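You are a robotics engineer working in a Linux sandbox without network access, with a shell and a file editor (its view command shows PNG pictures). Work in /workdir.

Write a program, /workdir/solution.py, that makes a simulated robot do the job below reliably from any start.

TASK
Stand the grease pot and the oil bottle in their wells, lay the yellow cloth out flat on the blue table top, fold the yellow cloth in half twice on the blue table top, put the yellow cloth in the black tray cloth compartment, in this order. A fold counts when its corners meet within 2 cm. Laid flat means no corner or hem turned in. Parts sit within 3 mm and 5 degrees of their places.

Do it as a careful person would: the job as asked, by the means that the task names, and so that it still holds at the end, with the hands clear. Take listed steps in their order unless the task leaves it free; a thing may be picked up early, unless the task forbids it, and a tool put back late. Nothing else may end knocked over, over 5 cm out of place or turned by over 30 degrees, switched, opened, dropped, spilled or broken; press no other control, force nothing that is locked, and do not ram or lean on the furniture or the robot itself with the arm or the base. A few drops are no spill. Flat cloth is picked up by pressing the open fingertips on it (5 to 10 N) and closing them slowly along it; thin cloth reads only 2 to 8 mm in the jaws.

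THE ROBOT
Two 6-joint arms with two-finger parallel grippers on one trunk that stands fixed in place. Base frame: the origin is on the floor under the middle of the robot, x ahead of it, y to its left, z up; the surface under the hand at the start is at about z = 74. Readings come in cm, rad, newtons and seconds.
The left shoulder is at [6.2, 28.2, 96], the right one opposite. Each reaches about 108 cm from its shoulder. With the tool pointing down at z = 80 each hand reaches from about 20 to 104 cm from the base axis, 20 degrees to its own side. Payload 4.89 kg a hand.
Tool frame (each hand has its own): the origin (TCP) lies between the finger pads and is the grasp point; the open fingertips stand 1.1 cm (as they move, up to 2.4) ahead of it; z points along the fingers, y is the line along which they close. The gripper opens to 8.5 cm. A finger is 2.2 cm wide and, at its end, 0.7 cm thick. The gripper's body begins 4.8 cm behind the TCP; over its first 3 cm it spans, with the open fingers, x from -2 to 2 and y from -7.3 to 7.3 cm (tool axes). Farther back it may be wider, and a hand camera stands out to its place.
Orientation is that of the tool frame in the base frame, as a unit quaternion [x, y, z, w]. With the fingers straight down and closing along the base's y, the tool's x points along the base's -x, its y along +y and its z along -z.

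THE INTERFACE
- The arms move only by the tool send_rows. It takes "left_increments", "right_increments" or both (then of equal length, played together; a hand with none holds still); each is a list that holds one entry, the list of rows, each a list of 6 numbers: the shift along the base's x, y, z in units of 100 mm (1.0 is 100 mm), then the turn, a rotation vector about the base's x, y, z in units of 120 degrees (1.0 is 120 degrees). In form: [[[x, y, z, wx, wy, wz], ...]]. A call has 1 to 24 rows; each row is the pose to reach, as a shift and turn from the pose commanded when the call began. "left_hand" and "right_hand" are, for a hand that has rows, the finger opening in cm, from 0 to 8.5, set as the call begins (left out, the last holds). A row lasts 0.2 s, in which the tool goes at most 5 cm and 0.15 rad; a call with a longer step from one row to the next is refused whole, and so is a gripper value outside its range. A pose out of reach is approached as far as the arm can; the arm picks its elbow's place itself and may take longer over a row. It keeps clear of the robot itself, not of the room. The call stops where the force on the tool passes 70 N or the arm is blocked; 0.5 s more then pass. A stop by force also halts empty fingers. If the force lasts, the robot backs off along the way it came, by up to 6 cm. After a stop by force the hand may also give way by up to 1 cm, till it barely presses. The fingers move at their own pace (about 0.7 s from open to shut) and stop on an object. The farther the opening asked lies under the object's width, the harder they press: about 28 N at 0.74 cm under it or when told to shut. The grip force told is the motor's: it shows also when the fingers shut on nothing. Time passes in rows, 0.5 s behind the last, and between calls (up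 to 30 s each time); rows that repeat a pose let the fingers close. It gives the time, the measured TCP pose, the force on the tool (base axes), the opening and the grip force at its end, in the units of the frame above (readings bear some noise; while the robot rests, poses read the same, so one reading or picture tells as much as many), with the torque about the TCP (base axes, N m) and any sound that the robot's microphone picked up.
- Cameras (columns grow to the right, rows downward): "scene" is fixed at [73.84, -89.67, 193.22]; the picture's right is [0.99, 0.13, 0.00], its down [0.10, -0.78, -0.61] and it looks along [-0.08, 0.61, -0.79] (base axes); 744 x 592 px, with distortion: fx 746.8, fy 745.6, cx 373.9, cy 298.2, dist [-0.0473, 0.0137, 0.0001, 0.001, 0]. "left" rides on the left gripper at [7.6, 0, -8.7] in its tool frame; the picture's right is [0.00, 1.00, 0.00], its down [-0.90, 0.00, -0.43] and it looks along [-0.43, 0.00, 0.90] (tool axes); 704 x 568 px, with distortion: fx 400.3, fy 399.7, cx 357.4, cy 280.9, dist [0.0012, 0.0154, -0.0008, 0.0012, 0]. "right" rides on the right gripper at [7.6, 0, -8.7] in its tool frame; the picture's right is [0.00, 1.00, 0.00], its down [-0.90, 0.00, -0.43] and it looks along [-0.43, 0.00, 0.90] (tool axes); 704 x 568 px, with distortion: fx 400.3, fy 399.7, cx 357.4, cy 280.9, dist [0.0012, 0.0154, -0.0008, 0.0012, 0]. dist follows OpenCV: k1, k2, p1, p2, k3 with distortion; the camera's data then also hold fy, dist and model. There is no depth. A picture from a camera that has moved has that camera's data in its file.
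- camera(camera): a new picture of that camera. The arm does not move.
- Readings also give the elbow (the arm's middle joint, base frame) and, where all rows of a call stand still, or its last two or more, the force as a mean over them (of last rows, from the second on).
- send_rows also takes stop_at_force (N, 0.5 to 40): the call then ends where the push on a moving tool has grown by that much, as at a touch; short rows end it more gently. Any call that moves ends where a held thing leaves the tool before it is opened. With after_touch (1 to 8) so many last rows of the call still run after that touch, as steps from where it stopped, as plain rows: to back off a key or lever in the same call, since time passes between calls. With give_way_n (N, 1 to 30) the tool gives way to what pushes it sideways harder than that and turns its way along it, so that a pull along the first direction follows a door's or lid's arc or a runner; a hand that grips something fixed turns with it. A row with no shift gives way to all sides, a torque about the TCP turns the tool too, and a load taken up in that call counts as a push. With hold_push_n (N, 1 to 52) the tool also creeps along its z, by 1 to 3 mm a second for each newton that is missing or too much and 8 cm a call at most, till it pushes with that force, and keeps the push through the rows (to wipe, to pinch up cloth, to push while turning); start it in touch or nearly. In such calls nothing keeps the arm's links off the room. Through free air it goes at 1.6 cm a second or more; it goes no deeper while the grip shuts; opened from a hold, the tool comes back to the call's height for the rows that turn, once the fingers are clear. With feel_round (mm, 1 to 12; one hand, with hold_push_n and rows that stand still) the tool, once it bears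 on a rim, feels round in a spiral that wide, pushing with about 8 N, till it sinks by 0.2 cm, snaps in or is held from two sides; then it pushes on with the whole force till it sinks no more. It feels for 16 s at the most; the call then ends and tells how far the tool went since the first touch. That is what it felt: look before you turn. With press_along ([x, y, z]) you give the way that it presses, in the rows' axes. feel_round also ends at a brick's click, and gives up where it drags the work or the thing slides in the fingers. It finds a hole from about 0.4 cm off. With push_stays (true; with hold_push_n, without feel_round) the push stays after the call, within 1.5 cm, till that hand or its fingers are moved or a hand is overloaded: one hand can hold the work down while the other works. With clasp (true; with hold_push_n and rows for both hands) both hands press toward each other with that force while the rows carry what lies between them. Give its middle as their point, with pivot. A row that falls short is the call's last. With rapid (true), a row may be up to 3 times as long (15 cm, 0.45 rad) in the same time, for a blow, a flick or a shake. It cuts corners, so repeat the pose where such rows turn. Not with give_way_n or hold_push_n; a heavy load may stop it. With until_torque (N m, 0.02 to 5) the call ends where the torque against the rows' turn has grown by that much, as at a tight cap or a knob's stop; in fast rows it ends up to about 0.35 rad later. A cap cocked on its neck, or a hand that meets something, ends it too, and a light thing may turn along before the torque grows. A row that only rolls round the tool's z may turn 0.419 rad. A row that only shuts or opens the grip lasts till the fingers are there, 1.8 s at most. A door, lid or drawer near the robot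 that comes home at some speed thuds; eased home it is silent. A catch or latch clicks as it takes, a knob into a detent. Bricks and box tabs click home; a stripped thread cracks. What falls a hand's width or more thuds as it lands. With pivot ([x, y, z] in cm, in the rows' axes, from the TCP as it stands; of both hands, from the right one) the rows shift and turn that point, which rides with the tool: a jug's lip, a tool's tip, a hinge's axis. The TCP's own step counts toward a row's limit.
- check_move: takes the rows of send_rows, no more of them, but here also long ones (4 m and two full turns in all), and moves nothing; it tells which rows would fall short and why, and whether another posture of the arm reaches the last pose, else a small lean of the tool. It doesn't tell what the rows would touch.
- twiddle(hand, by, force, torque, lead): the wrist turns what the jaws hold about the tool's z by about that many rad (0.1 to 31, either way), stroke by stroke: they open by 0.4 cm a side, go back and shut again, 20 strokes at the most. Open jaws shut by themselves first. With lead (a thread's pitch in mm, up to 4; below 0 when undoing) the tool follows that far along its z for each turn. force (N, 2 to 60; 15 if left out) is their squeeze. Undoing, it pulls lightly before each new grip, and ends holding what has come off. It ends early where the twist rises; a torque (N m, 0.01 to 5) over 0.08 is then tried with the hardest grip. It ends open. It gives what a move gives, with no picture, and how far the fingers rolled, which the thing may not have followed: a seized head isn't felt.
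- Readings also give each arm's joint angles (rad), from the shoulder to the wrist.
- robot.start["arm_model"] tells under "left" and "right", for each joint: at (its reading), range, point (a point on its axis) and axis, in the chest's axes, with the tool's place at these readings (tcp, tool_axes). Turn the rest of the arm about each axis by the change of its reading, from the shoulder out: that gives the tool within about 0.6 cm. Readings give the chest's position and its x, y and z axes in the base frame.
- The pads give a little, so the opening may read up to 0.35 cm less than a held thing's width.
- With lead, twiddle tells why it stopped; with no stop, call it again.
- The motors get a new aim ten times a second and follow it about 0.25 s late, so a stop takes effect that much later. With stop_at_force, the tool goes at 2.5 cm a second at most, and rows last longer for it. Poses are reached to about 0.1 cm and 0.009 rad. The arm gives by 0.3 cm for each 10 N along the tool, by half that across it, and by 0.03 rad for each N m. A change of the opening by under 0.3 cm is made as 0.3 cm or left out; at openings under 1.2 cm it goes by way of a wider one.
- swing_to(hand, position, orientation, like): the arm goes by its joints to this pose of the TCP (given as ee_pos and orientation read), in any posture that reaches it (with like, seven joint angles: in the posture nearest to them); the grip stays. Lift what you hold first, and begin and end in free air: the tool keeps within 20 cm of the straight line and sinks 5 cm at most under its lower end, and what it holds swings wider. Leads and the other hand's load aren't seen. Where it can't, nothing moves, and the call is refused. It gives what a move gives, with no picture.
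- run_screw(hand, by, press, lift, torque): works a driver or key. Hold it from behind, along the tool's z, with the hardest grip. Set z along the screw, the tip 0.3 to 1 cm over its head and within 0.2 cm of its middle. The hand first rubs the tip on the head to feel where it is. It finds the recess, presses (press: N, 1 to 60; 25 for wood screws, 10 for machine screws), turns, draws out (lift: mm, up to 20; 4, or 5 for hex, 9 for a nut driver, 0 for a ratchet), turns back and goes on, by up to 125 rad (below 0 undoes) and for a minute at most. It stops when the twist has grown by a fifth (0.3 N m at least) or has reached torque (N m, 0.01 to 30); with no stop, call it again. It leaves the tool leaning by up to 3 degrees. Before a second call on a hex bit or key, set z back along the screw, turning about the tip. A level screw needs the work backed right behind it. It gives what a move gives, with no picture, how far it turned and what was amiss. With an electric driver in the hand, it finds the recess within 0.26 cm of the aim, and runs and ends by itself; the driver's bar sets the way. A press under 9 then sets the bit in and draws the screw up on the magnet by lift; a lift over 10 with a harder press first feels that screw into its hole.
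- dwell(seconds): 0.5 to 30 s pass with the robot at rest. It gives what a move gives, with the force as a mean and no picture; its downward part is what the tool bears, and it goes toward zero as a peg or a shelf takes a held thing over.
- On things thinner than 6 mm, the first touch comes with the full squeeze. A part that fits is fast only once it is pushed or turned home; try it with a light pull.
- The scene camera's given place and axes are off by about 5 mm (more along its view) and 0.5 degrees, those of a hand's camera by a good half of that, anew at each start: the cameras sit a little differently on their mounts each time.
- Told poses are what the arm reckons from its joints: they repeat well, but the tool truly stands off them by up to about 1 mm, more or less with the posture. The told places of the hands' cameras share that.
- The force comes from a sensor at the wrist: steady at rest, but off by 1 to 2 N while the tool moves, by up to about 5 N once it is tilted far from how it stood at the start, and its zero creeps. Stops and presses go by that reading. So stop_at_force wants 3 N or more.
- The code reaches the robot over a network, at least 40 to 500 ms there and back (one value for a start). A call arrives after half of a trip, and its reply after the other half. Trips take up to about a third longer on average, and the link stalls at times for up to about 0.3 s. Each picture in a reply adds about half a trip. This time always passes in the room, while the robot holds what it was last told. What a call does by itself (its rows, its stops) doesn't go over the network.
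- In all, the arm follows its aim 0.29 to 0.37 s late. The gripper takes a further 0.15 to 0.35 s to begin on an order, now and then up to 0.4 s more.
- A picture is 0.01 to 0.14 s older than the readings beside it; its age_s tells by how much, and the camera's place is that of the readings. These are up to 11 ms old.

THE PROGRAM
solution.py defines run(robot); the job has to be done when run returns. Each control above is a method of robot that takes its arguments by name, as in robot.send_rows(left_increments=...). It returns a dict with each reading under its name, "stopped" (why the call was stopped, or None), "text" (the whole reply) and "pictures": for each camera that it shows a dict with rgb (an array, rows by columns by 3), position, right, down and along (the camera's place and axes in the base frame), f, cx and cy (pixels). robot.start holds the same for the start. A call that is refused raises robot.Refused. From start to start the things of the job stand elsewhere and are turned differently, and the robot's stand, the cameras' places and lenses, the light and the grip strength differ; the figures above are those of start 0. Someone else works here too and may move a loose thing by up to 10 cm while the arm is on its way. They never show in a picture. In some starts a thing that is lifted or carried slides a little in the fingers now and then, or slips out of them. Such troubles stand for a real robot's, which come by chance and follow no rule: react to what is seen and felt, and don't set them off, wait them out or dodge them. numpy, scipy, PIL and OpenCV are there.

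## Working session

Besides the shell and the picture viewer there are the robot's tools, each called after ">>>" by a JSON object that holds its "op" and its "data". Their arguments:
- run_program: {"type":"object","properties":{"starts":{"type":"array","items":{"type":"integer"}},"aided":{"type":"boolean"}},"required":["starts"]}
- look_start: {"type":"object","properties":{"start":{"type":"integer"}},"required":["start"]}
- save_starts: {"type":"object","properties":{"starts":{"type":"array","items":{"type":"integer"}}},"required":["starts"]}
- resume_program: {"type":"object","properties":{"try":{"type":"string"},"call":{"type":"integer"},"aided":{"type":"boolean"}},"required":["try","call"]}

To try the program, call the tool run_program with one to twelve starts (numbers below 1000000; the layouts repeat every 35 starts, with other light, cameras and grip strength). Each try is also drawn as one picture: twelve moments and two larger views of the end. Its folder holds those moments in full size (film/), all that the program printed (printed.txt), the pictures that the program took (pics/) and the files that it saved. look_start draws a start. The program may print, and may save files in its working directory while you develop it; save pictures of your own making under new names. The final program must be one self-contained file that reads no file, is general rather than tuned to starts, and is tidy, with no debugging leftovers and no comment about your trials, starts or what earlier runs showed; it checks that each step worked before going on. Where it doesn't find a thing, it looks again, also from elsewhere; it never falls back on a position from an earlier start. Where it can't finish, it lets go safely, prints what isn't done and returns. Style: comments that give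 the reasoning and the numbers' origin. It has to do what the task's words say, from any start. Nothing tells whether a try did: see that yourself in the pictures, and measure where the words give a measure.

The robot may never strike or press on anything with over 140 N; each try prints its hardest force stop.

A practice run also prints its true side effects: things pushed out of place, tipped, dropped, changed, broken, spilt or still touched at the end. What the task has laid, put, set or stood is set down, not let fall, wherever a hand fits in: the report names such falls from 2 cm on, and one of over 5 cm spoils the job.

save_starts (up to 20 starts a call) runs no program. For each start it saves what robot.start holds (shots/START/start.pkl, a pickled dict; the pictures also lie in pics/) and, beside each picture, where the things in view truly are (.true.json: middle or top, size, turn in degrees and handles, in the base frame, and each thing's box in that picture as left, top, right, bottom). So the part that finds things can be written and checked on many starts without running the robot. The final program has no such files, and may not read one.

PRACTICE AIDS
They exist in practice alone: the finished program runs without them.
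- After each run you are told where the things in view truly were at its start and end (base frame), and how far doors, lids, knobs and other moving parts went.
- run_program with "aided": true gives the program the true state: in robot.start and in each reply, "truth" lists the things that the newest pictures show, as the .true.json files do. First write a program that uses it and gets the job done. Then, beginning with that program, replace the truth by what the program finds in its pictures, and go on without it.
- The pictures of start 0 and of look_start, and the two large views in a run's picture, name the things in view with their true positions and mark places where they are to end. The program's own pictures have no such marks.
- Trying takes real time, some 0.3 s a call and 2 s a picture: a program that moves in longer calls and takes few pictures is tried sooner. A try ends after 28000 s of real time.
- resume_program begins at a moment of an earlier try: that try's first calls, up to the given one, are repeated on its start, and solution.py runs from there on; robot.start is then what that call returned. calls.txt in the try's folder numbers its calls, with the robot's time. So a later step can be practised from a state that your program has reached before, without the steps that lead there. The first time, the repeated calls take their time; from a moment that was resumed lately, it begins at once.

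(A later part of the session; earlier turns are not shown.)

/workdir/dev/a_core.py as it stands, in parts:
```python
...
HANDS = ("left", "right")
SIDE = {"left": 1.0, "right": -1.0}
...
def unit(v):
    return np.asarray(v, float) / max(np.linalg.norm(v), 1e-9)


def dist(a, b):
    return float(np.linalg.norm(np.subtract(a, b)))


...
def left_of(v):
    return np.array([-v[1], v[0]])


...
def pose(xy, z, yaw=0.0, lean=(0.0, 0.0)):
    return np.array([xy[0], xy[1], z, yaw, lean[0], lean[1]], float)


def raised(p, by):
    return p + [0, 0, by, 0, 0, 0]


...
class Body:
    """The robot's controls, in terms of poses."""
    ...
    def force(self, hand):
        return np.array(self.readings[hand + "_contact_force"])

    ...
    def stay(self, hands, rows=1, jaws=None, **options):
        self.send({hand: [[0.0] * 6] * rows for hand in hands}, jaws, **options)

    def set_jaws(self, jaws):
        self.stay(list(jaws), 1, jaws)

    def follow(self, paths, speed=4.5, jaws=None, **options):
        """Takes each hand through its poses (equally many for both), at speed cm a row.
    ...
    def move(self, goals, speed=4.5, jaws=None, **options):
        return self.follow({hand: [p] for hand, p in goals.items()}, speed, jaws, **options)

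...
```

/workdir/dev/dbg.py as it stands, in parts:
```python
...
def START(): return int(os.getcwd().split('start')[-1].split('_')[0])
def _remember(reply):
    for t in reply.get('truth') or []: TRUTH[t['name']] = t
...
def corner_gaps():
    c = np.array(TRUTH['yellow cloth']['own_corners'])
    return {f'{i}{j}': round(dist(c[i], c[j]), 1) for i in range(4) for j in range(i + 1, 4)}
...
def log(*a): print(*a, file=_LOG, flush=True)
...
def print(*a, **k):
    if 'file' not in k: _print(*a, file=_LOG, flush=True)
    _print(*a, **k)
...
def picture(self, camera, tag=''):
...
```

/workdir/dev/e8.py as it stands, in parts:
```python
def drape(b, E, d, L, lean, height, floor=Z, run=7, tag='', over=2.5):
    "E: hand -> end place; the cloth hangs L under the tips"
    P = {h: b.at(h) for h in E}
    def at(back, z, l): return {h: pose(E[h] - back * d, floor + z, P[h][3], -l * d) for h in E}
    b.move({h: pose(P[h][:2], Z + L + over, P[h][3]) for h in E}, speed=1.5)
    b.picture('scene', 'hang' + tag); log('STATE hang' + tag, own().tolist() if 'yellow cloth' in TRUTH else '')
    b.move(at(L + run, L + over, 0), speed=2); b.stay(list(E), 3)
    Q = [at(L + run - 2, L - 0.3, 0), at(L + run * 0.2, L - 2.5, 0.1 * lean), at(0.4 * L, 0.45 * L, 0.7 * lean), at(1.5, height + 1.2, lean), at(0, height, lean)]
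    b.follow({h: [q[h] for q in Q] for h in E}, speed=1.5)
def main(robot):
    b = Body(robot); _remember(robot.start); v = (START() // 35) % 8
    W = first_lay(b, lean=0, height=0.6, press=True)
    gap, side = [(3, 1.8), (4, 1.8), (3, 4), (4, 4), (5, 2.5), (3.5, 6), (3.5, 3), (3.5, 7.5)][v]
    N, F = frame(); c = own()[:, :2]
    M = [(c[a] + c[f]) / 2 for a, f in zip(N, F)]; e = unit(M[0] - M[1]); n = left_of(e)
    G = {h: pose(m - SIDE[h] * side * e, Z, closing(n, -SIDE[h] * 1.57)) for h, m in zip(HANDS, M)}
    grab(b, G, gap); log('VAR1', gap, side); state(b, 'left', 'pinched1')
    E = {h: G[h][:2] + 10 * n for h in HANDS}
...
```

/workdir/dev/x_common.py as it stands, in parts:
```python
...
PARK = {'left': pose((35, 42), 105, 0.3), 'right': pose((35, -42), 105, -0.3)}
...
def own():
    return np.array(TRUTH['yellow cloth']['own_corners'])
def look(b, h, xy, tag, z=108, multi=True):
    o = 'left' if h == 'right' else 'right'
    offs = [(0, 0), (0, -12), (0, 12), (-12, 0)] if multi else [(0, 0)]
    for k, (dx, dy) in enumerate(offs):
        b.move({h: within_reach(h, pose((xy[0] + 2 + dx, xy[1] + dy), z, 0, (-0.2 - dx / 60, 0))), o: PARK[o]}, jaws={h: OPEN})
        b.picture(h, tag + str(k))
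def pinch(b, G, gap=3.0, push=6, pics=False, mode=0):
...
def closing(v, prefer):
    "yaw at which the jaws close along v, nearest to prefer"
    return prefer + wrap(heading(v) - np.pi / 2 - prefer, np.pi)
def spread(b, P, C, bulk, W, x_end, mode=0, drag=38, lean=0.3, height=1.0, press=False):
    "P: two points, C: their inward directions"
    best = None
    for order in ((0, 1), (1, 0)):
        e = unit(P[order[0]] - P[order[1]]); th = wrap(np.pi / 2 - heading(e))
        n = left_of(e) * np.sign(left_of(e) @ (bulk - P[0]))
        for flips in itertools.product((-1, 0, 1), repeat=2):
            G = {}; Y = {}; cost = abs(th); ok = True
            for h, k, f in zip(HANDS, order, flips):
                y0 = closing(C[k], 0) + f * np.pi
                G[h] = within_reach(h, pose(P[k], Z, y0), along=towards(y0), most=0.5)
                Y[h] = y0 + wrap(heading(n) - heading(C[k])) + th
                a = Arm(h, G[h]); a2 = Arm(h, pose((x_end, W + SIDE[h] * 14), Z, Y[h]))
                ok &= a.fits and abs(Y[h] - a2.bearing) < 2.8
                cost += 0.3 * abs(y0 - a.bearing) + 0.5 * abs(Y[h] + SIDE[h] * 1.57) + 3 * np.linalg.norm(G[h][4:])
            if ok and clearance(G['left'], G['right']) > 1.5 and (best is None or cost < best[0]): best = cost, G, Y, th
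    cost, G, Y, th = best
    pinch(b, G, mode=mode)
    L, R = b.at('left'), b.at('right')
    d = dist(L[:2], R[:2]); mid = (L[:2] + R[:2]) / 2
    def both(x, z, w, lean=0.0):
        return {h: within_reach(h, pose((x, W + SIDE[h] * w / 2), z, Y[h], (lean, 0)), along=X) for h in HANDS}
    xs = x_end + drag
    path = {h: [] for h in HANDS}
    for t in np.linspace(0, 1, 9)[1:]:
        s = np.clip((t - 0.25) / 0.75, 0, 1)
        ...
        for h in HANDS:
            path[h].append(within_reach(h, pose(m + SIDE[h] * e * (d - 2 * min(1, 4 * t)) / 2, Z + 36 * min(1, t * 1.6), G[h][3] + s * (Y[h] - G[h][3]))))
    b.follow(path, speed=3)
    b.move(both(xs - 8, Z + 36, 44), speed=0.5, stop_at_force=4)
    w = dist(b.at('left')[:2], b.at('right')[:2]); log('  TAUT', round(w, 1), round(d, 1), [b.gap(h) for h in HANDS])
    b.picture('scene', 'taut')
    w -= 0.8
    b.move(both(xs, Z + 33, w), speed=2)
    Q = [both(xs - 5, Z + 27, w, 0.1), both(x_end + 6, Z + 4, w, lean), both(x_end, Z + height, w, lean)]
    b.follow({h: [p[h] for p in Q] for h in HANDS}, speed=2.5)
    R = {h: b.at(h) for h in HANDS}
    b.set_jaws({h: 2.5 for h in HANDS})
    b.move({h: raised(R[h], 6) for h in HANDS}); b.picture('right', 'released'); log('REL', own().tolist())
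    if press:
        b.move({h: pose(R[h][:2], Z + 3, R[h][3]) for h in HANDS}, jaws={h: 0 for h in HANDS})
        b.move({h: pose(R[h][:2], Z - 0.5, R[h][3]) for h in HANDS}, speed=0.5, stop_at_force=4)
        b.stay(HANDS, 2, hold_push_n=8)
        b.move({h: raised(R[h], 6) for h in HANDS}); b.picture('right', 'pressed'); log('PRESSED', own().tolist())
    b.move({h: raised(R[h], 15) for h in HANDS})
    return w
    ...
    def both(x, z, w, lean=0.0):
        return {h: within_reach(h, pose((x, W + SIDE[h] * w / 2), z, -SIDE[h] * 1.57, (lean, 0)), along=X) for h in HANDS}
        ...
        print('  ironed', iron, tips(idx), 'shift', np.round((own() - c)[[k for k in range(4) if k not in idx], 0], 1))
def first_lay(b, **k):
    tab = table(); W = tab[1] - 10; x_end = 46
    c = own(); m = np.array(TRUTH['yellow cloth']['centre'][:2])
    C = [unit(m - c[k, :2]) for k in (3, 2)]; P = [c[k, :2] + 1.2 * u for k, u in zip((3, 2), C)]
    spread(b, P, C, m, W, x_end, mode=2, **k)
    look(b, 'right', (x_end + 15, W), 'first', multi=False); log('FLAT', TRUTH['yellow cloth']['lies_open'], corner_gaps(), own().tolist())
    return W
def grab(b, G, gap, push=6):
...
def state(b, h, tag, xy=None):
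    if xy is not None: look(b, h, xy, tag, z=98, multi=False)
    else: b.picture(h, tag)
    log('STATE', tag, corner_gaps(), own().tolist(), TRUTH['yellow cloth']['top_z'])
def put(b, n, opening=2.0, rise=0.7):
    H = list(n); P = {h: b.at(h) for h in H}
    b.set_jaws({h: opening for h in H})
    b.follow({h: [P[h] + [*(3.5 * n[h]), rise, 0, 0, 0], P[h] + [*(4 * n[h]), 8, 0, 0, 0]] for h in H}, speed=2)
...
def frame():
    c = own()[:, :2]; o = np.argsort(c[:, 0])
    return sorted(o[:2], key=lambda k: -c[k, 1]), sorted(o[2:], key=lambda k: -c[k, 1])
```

```bash
cd /workdir && python3 - <<'EOF'
s=open('dev/x_common.py').read()
s=s.replace("height=1.0, press=False):","height=1.0, press=False, flap=0, gap=3.0):")
s=s.replace("pinch(b, G, mode=mode)","pinch(b, G, gap=gap, mode=mode)")
s=s.replace("""both(x_end, Z + height, w, lean)]
    b.follow({h: [p[h] for p in Q] for h in HANDS}, speed=2.5)""","""both(x_end, Z + height, w, lean)]
    if flap: Q = Q[:1] + [both(x_end + 2, Z + flap + 3, w, 0), both(x_end - 1, Z + flap + 0.7, w - 0.5, -0.3), both(x_end, Z + 0.5 * flap + 0.4, w - 1.0, -0.3), both(x_end + 0.3, Z + 0.25, w - 1.2, 0)]
    b.follow({h: [p[h] for p in Q] for h in HANDS}, speed=2.5)
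    if flap: b.stay(HANDS, 2, hold_push_n=3)""")
s=s.replace("b.set_jaws({h: 2.5 for h in HANDS})\n    b.move({h: raised(R[h], 6)","b.set_jaws({h: gap for h in HANDS})\n    b.move({h: raised(R[h], 6)")
s=s.replace("def first_lay(b, **k):","def first_lay(b, r=1.2, **k):").replace("c[k, :2] + 1.2 * u for k, u in zip((3, 2), C)]\n    spread(b, P, C, m, W, x_end, mode=2, **k)","c[j, :2] + r * u for j, u in zip((3, 2), C)]\n    spread(b, P, C, m, W, x_end, mode=2, **k)")
e8=open('dev/e8.py').read()
s+=e8[:e8.index('def main')].replace("    b.picture('scene', 'hang' + tag); log('STATE hang' + tag, own().tolist() if 'yellow cloth' in TRUTH else '')\n","")
open('dev/x_common.py','w').write(s)
EOF
cat > dev/e9.py <<'EOF'
def sides():
    c = own(); D = lambda i, j: round(dist(c[i, :2], c[j, :2]), 1)
    return TRUTH['yellow cloth']['lies_open'], [D(0, 1), D(1, 2), D(2, 3), D(3, 0)], [D(0, 2), D(1, 3)], (c[:, 2] - 74.1).round(1).tolist()
def pull(b, i, j, push, by, inset=4.5):
    c = own()[:, :2]
    if c[i, 1] < c[j, 1]: i, j = j, i
    u = unit(c[i] - c[j])
    G = {'left': pose(c[i] - inset * u, Z, closing(u, -0.8)), 'right': pose(c[j] + inset * u, Z, closing(u, 0.8))}
    b.move({h: raised(p, 10) for h, p in G.items()}, jaws={h: 0 for h in G})
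    b.move({h: raised(p, 1.5) for h, p in G.items()})
    b.move({h: raised(p, -1) for h, p in G.items()}, speed=0.5, stop_at_force=3)
    b.stay(HANDS, 2, hold_push_n=push)
    b.move({h: b.at(h) + [*(SIDE[h] * by * u), 0, 0, 0, 0] for h in G}, speed=0.4, hold_push_n=push)
    b.move({h: raised(b.at(h), 10) for h in G})
    b.picture('left', 'pulled'); log('PULL', i, j, push, by, sides())
def stack(tag):
    c = own(); m = c.mean(0)
    log('STACK', tag, 'max3d', max(corner_gaps().values()), 'L1..L4', [(c[k] - [m[0], m[1], 74.1]).round(1).tolist() for k in (1, 2, 3, 0)])
def regrip(b, edge, d, yaw, kind, depth, push):
    out = 1.0; gap = depth + out; lean = {'plain': 0, 'steps': 0, 'leansteps': 0.08}[kind]
    p = pose(edge + (out - gap / 2) * d, Z + 0.4, yaw, -lean * d)
    b.move({'left': raised(p, 8)}, jaws={'left': gap}); b.move({'left': raised(p, 2.5)})
    b.move({'left': raised(p, -1.5)}, speed=0.5, stop_at_force=4); b.stay(['left'], 2, hold_push_n=push)
    if kind != 'plain':
        n = int(np.ceil((gap - 1.4) / 0.9)); step = (gap - 1.4) / n
        for k in range(n):
            b.move({'left': b.at('left') + [*(-d * step / 2), 0, 0, 0, 0]}, speed=0.2, jaws={'left': gap - (k + 1) * step}, hold_push_n=push)
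    b.stay(['left'], 1, {'left': 0})
    log('REGRIP', kind, depth, push, b.gap('left'), b.readings['left_grasp_force'], b.force('left'))
def main(robot):
    b = Body(robot); _remember(robot.start); v = (START() // 35) % 8; rng = np.random.default_rng(v)
    r = [1.2, 3.0, 4.0, 5.0][v % 4]
    W = first_lay(b, r=r, lean=0, height=0.6, press=True, flap=max(r - 1.5, 0), gap=3.0 if v < 4 else 3.5); log('LAID', r, sides())
    pull(b, 1, 3, [4, 8][v // 4], 2.0); pull(b, 0, 2, 4, 1.0)
    look(b, 'right', (60, W), 'smooth', multi=False)
    gap, side = 3.5, 4
    N, F = frame(); c = own()[:, :2]
    M = [(c[a] + c[f]) / 2 for a, f in zip(N, F)]; e = unit(M[0] - M[1]); n = left_of(e)
    G = {h: pose(m - SIDE[h] * side * e, Z, closing(n, -SIDE[h] * 1.57)) for h, m in zip(HANDS, M)}
    grab(b, G, gap)
    drape(b, {h: G[h][:2] + 10 * n for h in HANDS}, n, 15.7 - gap / 2, 0.7, 1.5, tag='1')
    put(b, {h: n for h in HANDS}, 1.4)
    state(b, 'right', 'fold1', (57, W))
    c = own()[:, :2]; A = (c[N[0]] + c[F[0]]) / 2; B = (c[N[1]] + c[F[1]]) / 2
    d = unit(A - B); f = left_of(d)
    gap, push, off = [(8, 6, 6.5), (8, 12, 6.5), (7, 9, 6.5), (8.5, 18, 6.5)][(v + v // 4) % 4]
    b.move({'right': PARK['right']})
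    G = {'left': pose((A + B) / 2 + off * f, Z, closing(d, 0))}
    grab(b, G, gap, push); log('VAR2', gap, push, off)
    E = G['left'][:2] + 8 * d; depth = gap / 2
    for it in range(4):
        drape(b, {'left': E}, d, 15.7 - depth, 0.6, 1.6)
        put(b, {'left': d}, 1.8)
        state(b, 'left', f'packet{it}_', E - 6 * d); stack(it)
        if it == 3: break
        kind = ['plain', 'steps', 'leansteps'][(v + it) % 3]; edge = E + (depth - 0.3) * d
        depth = float(rng.choice([2.5, 4.0])); push = int(rng.choice([6, 12]))
        regrip(b, edge, d, G['left'][3], kind, depth, push); b.picture('left', f'regrip{it}')
    print(v, corner_gaps())
EOF
cat dev/a_core.py dev/dbg.py dev/x_common.py dev/e9.py > solution.py; for s in 8 43 253; do python3 tools/mock.py $s 2>&1 | tail -2; done
```

```text
0 {'01': 31.0, '02': 43.9, '03': 31.0, '12': 31.0, '13': 43.9, '23': 31.2}
mock ok
1 {'01': 31.0, '02': 43.9, '03': 31.0, '12': 31.0, '13': 43.9, '23': 31.2}
mock ok

mock ok
```

```bash
cd /workdir && python3 tools/mock.py 253 2>&1 | tail -5; tail -12 tmp/mock_start253/log.txt | cut -c1-200
```

```text
    cost, G, Y, th = best
    ^^^^^^^^^^^^^^
TypeError: cannot unpack non-iterable NoneType object

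mock ok
    spread(b, P, C, m, W, x_end, mode=2, **k)
    ~~~~~~^^^^^^^^^^^^^^^^^^^^^^^^^^^^^^^^^^^
  File "/workdir/solution.py", line 325, in spread
    cost, G, Y, th = best
    ^^^^^^^^^^^^^^
TypeError: cannot unpack non-iterable NoneType object

EXC  line 325, in spread
    cost, G, Y, th = best
    ^^^^^^^^^^^^^^
TypeError: cannot unpack non-iterable NoneType object
```

```bash
cd /workdir; ls; ls dev tools; cat dev/a_core.py
```

```text
dev
pics
runs
shots
solution.py
start0
tmp
tools
dev:
a_core.py
dbg.py
e1.py
e2.py
e3.py
e4.py
e5.py
e6.py
e7.py
e8.py
e9.py
explib.py
x_common.py

tools:
mock.py
mont.py
pk.py
rows.py
import itertools

import cv2
import numpy as np
from scipy.optimize import least_squares
from scipy.spatial.transform import Rotation

HANDS = ("left", "right")
SIDE = {"left": 1.0, "right": -1.0}
UP = np.array([0.0, 0.0, 1.0])


class Trouble(Exception):
    """A step cannot be finished; the message says why."""


# ---------------------------------------------------------------------------
# Geometry. Lengths are in cm and angles in rad, in the base frame.
# A hand's pose is [x, y, z, yaw, lean x, lean y]: the place of the shut
# fingertips, the turn about the vertical, and the way in which the fingers
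# lean off the vertical, times the angle. At yaw 0 the jaws close along y and
# the hand's camera is on the robot's side of the fingers.
# ---------------------------------------------------------------------------

TIP = 2.45  # shut fingertips ahead of the TCP (robot data; a touch reads the same)
FINGERS_DOWN = np.diag([-1.0, 1.0, -1.0])


def unit(v):
    return np.asarray(v, float) / max(np.linalg.norm(v), 1e-9)


def dist(a, b):
    return float(np.linalg.norm(np.subtract(a, b)))


def heading(v):
    return float(np.arctan2(v[1], v[0]))


def towards(angle):
    return np.array([np.cos(angle), np.sin(angle)])


def left_of(v):
    return np.array([-v[1], v[0]])


def wrap(angle, period=2 * np.pi):
    return (angle + period / 2) % period - period / 2


def pose(xy, z, yaw=0.0, lean=(0.0, 0.0)):
    return np.array([xy[0], xy[1], z, yaw, lean[0], lean[1]], float)


def raised(p, by):
    return p + [0, 0, by, 0, 0, 0]


def axes_of(p):
    """The tool's axes at pose p, as columns."""
    lean = cv2.Rodrigues(np.array([p[5], -p[4], 0.0]))[0]
    return lean @ cv2.Rodrigues(UP * p[3])[0] @ FINGERS_DOWN


def tcp_of(p):
    return p[:3] - TIP * axes_of(p)[:, 2]


def between(a, b, count):
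    """count poses from a (left out) to b."""
    return [a + (b - a) * k / count for k in range(1, count + 1)]


# ---------------------------------------------------------------------------
# The arms' shape, to choose poses that are in reach and clear of each other,
# the table and the wall. The lengths are those of robot.start["arm_model"].
# ---------------------------------------------------------------------------

ARM_FOOT = np.array([6.0, 42.0, 96.0])  # left arm's first axis, at shoulder height
SHOULDER_IN, WRIST_IN = 13.8, 13.3      # offsets out of the arm's plane
UPPER_ARM, FOREARM, WRIST_LINK, WRIST_TO_TCP = 42.5, 39.2, 10.0, 24.2
LONGEST = 80.0     # of 81.7 stretched out; beyond it the elbow has to race
ROLL_LIMIT = 2.9   # the last joint ends at 3.05


class Arm:
    """One arm's posture (elbow up, as it starts) with its hand at pose p."""

    def __init__(self, hand, p):
        side, tool = SIDE[hand], axes_of(p)
        foot = ARM_FOOT * [1, side, 1]
        tcp = p[:3] - TIP * tool[:, 2]
        wrist = tcp - WRIST_TO_TCP * tool[:, 2]
        span = max(dist(wrist[:2], foot[:2]), WRIST_IN + 1)
        self.bearing = heading(wrist - foot) + side * np.arcsin(WRIST_IN / span)
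        ahead = np.append(towards(self.bearing), 0)
        across = np.append(left_of(ahead), 0)
        link = unit(np.cross(tool[:, 2], across))
        inner = wrist - WRIST_LINK * link
        outer = inner + side * WRIST_IN * across
        self.stretch = dist(outer, foot)
        cosine = (UPPER_ARM**2 + self.stretch**2 - FOREARM**2) / (2 * UPPER_ARM * self.stretch)
        rise = np.arctan2(outer[2] - foot[2], (outer - foot) @ ahead) + np.arccos(np.clip(cosine, -1, 1))
        elbow = foot + UPPER_ARM * (np.cos(rise) * ahead + np.sin(rise) * UP)
        inwards = -side * SHOULDER_IN * across
        self.fits = 22 < self.stretch <= LONGEST and abs(p[3] - self.bearing) < ROLL_LIMIT

        def on_tool(x, y, z):
            return tcp + tool @ [x, y, z]

        # Rods (from, to, radius); the joints' housings overhang by about 2 cm.
        self.rods = [
            (foot + inwards, elbow + inwards, 6.5),
            (elbow, outer, 5.0),
            (outer + 2 * side * across, inner, 5.0),
            (inner - 2 * link, wrist, 5.0),
            (wrist - 2 * tool[:, 2], on_tool(0, 0, -10), 4.5),
            (on_tool(0, 0, -11), on_tool(7.6, 0, -9.7), 2.8),  # camera
            (on_tool(0, -5, -6), on_tool(0, 5, -6), 2.3),      # knuckles
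        ]

    def balls(self):
        """The rods as rows of (x, y, z, radius)."""
        rows = []
        for a, b, radius in self.rods:
            along = np.linspace(0, 1, int(dist(a, b) / 4) + 2)[:, None]
            rows.append(np.column_stack([a + along * (b - a), np.full(len(along), radius)]))
        return np.vstack(rows)


def clearance(left, right):
    """The least gap between the two arms at these poses."""
    a, b = Arm("left", left).balls(), Arm("right", right).balls()
    gaps = np.linalg.norm(a[:, None, :3] - b[None, :, :3], axis=2) - a[:, None, 3] - b[None, :, 3]
    return float(gaps.min())


def within_reach(hand, p, along=None, most=1.0):
    """p, leaning outwards by as little as brings it into reach.

    A lean pulls the wrist back towards the shoulder. With along (a unit
    vector), the fingers lean only along that line.
    """
    outwards = unit(p[:2] - ARM_FOOT[:2] * [1, SIDE[hand]])
    way = outwards if along is None else along * np.sign(along @ outwards)
    for angle in np.arange(0, most + 0.01, 0.04):
        leaning = p + np.r_[0, 0, 0, 0, angle * way]
        if Arm(hand, leaning).stretch <= LONGEST - 0.5:
            break
    return leaning


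# ---------------------------------------------------------------------------
# Moving and feeling
# ---------------------------------------------------------------------------

ROW_TURN = 0.13  # rad in a row, of the 0.15 allowed
OPEN = 8.5


class Body:
    """The robot's controls, in terms of poses."""

    def __init__(self, robot):
        self.robot = robot
        self.readings = robot.start

    def at(self, hand):
        tool = Rotation.from_quat(self.readings[hand + "_orientation"]).as_matrix()
        fingers = tool[:, 2]
        lean = unit(fingers[:2]) * np.arccos(np.clip(-fingers[2], -1, 1))
        upright = cv2.Rodrigues(np.array([-lean[1], lean[0], 0.0]))[0] @ tool
        tip = np.array(self.readings[hand + "_ee_pos"]) + TIP * fingers
        p = pose(tip, tip[2], heading(-upright[:, 0]), lean)
        bearing = Arm(hand, p).bearing
        p[3] = bearing + wrap(p[3] - bearing)  # the side on which the last joint stands
        return p

    def gap(self, hand):
        return self.readings[hand + "_finger_gap"]

    def force(self, hand):
        return np.array(self.readings[hand + "_contact_force"])

    def send(self, rows, jaws=None, **options):
        for hand, hand_rows in rows.items():
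            options[hand + "_increments"] = [hand_rows]
            if jaws and hand in jaws:
                options[hand + "_hand"] = float(np.clip(jaws[hand], 0, OPEN))
        self.readings = self.robot.send_rows(**options)

    def stay(self, hands, rows=1, jaws=None, **options):
        self.send({hand: [[0.0] * 6] * rows for hand in hands}, jaws, **options)

    def set_jaws(self, jaws):
        self.stay(list(jaws), 1, jaws)

    def follow(self, paths, speed=4.5, jaws=None, **options):
        """Takes each hand through its poses (equally many for both), at speed cm a row.

        Tells whether the hands arrived without a stop.
        """
        paths = {hand: np.array([self.at(hand), *poses]) for hand, poses in paths.items()}
        costs = []
        for path in paths.values():
            steps = np.diff(path, axis=0)
            turns = np.linalg.norm(steps[:, 3:], axis=1)
            shifts = np.linalg.norm(steps[:, :3], axis=1) + TIP * np.linalg.norm(steps[:, 4:], axis=1)
            costs.append(np.maximum(shifts / speed, turns / ROW_TURN))
        marks = np.r_[0, np.cumsum(np.max(costs, axis=0) + 1e-6)]
        count = int(np.ceil(marks[-1]))
        samples = np.linspace(0, marks[-1], count + 1)[1:]
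        for part in np.array_split(samples, int(np.ceil(count / 24))):
            rows, goals = {}, {}
            for hand, path in paths.items():
                now = self.at(hand)
                poses = np.column_stack([np.interp(part, marks, column) for column in path.T])
                rows[hand] = [self.row(now, p) for p in poses]
                goals[hand] = poses[-1]
            self.send(rows, jaws, **options)
            short = any(dist(self.at(hand)[:3], goal[:3]) > 1.0 or abs(self.at(hand)[3] - goal[3]) > 0.1
                        for hand, goal in goals.items())
            if self.readings["stopped"] or short:
                return False
        return True

    def move(self, goals, speed=4.5, jaws=None, **options):
        return self.follow({hand: [p] for hand, p in goals.items()}, speed, jaws, **options)

    @staticmethod
    def row(start, goal):
        """A row of send_rows: its units are 10 cm and 120 degrees."""
        turn = Rotation.from_matrix(axes_of(goal) @ axes_of(start).T).as_rotvec()
        return [*map(float, (tcp_of(goal) - tcp_of(start)) / 10), *map(float, turn / np.radians(120))]

    def picture(self, camera):
        return self.robot.camera(camera=camera)["pictures"][camera]
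```

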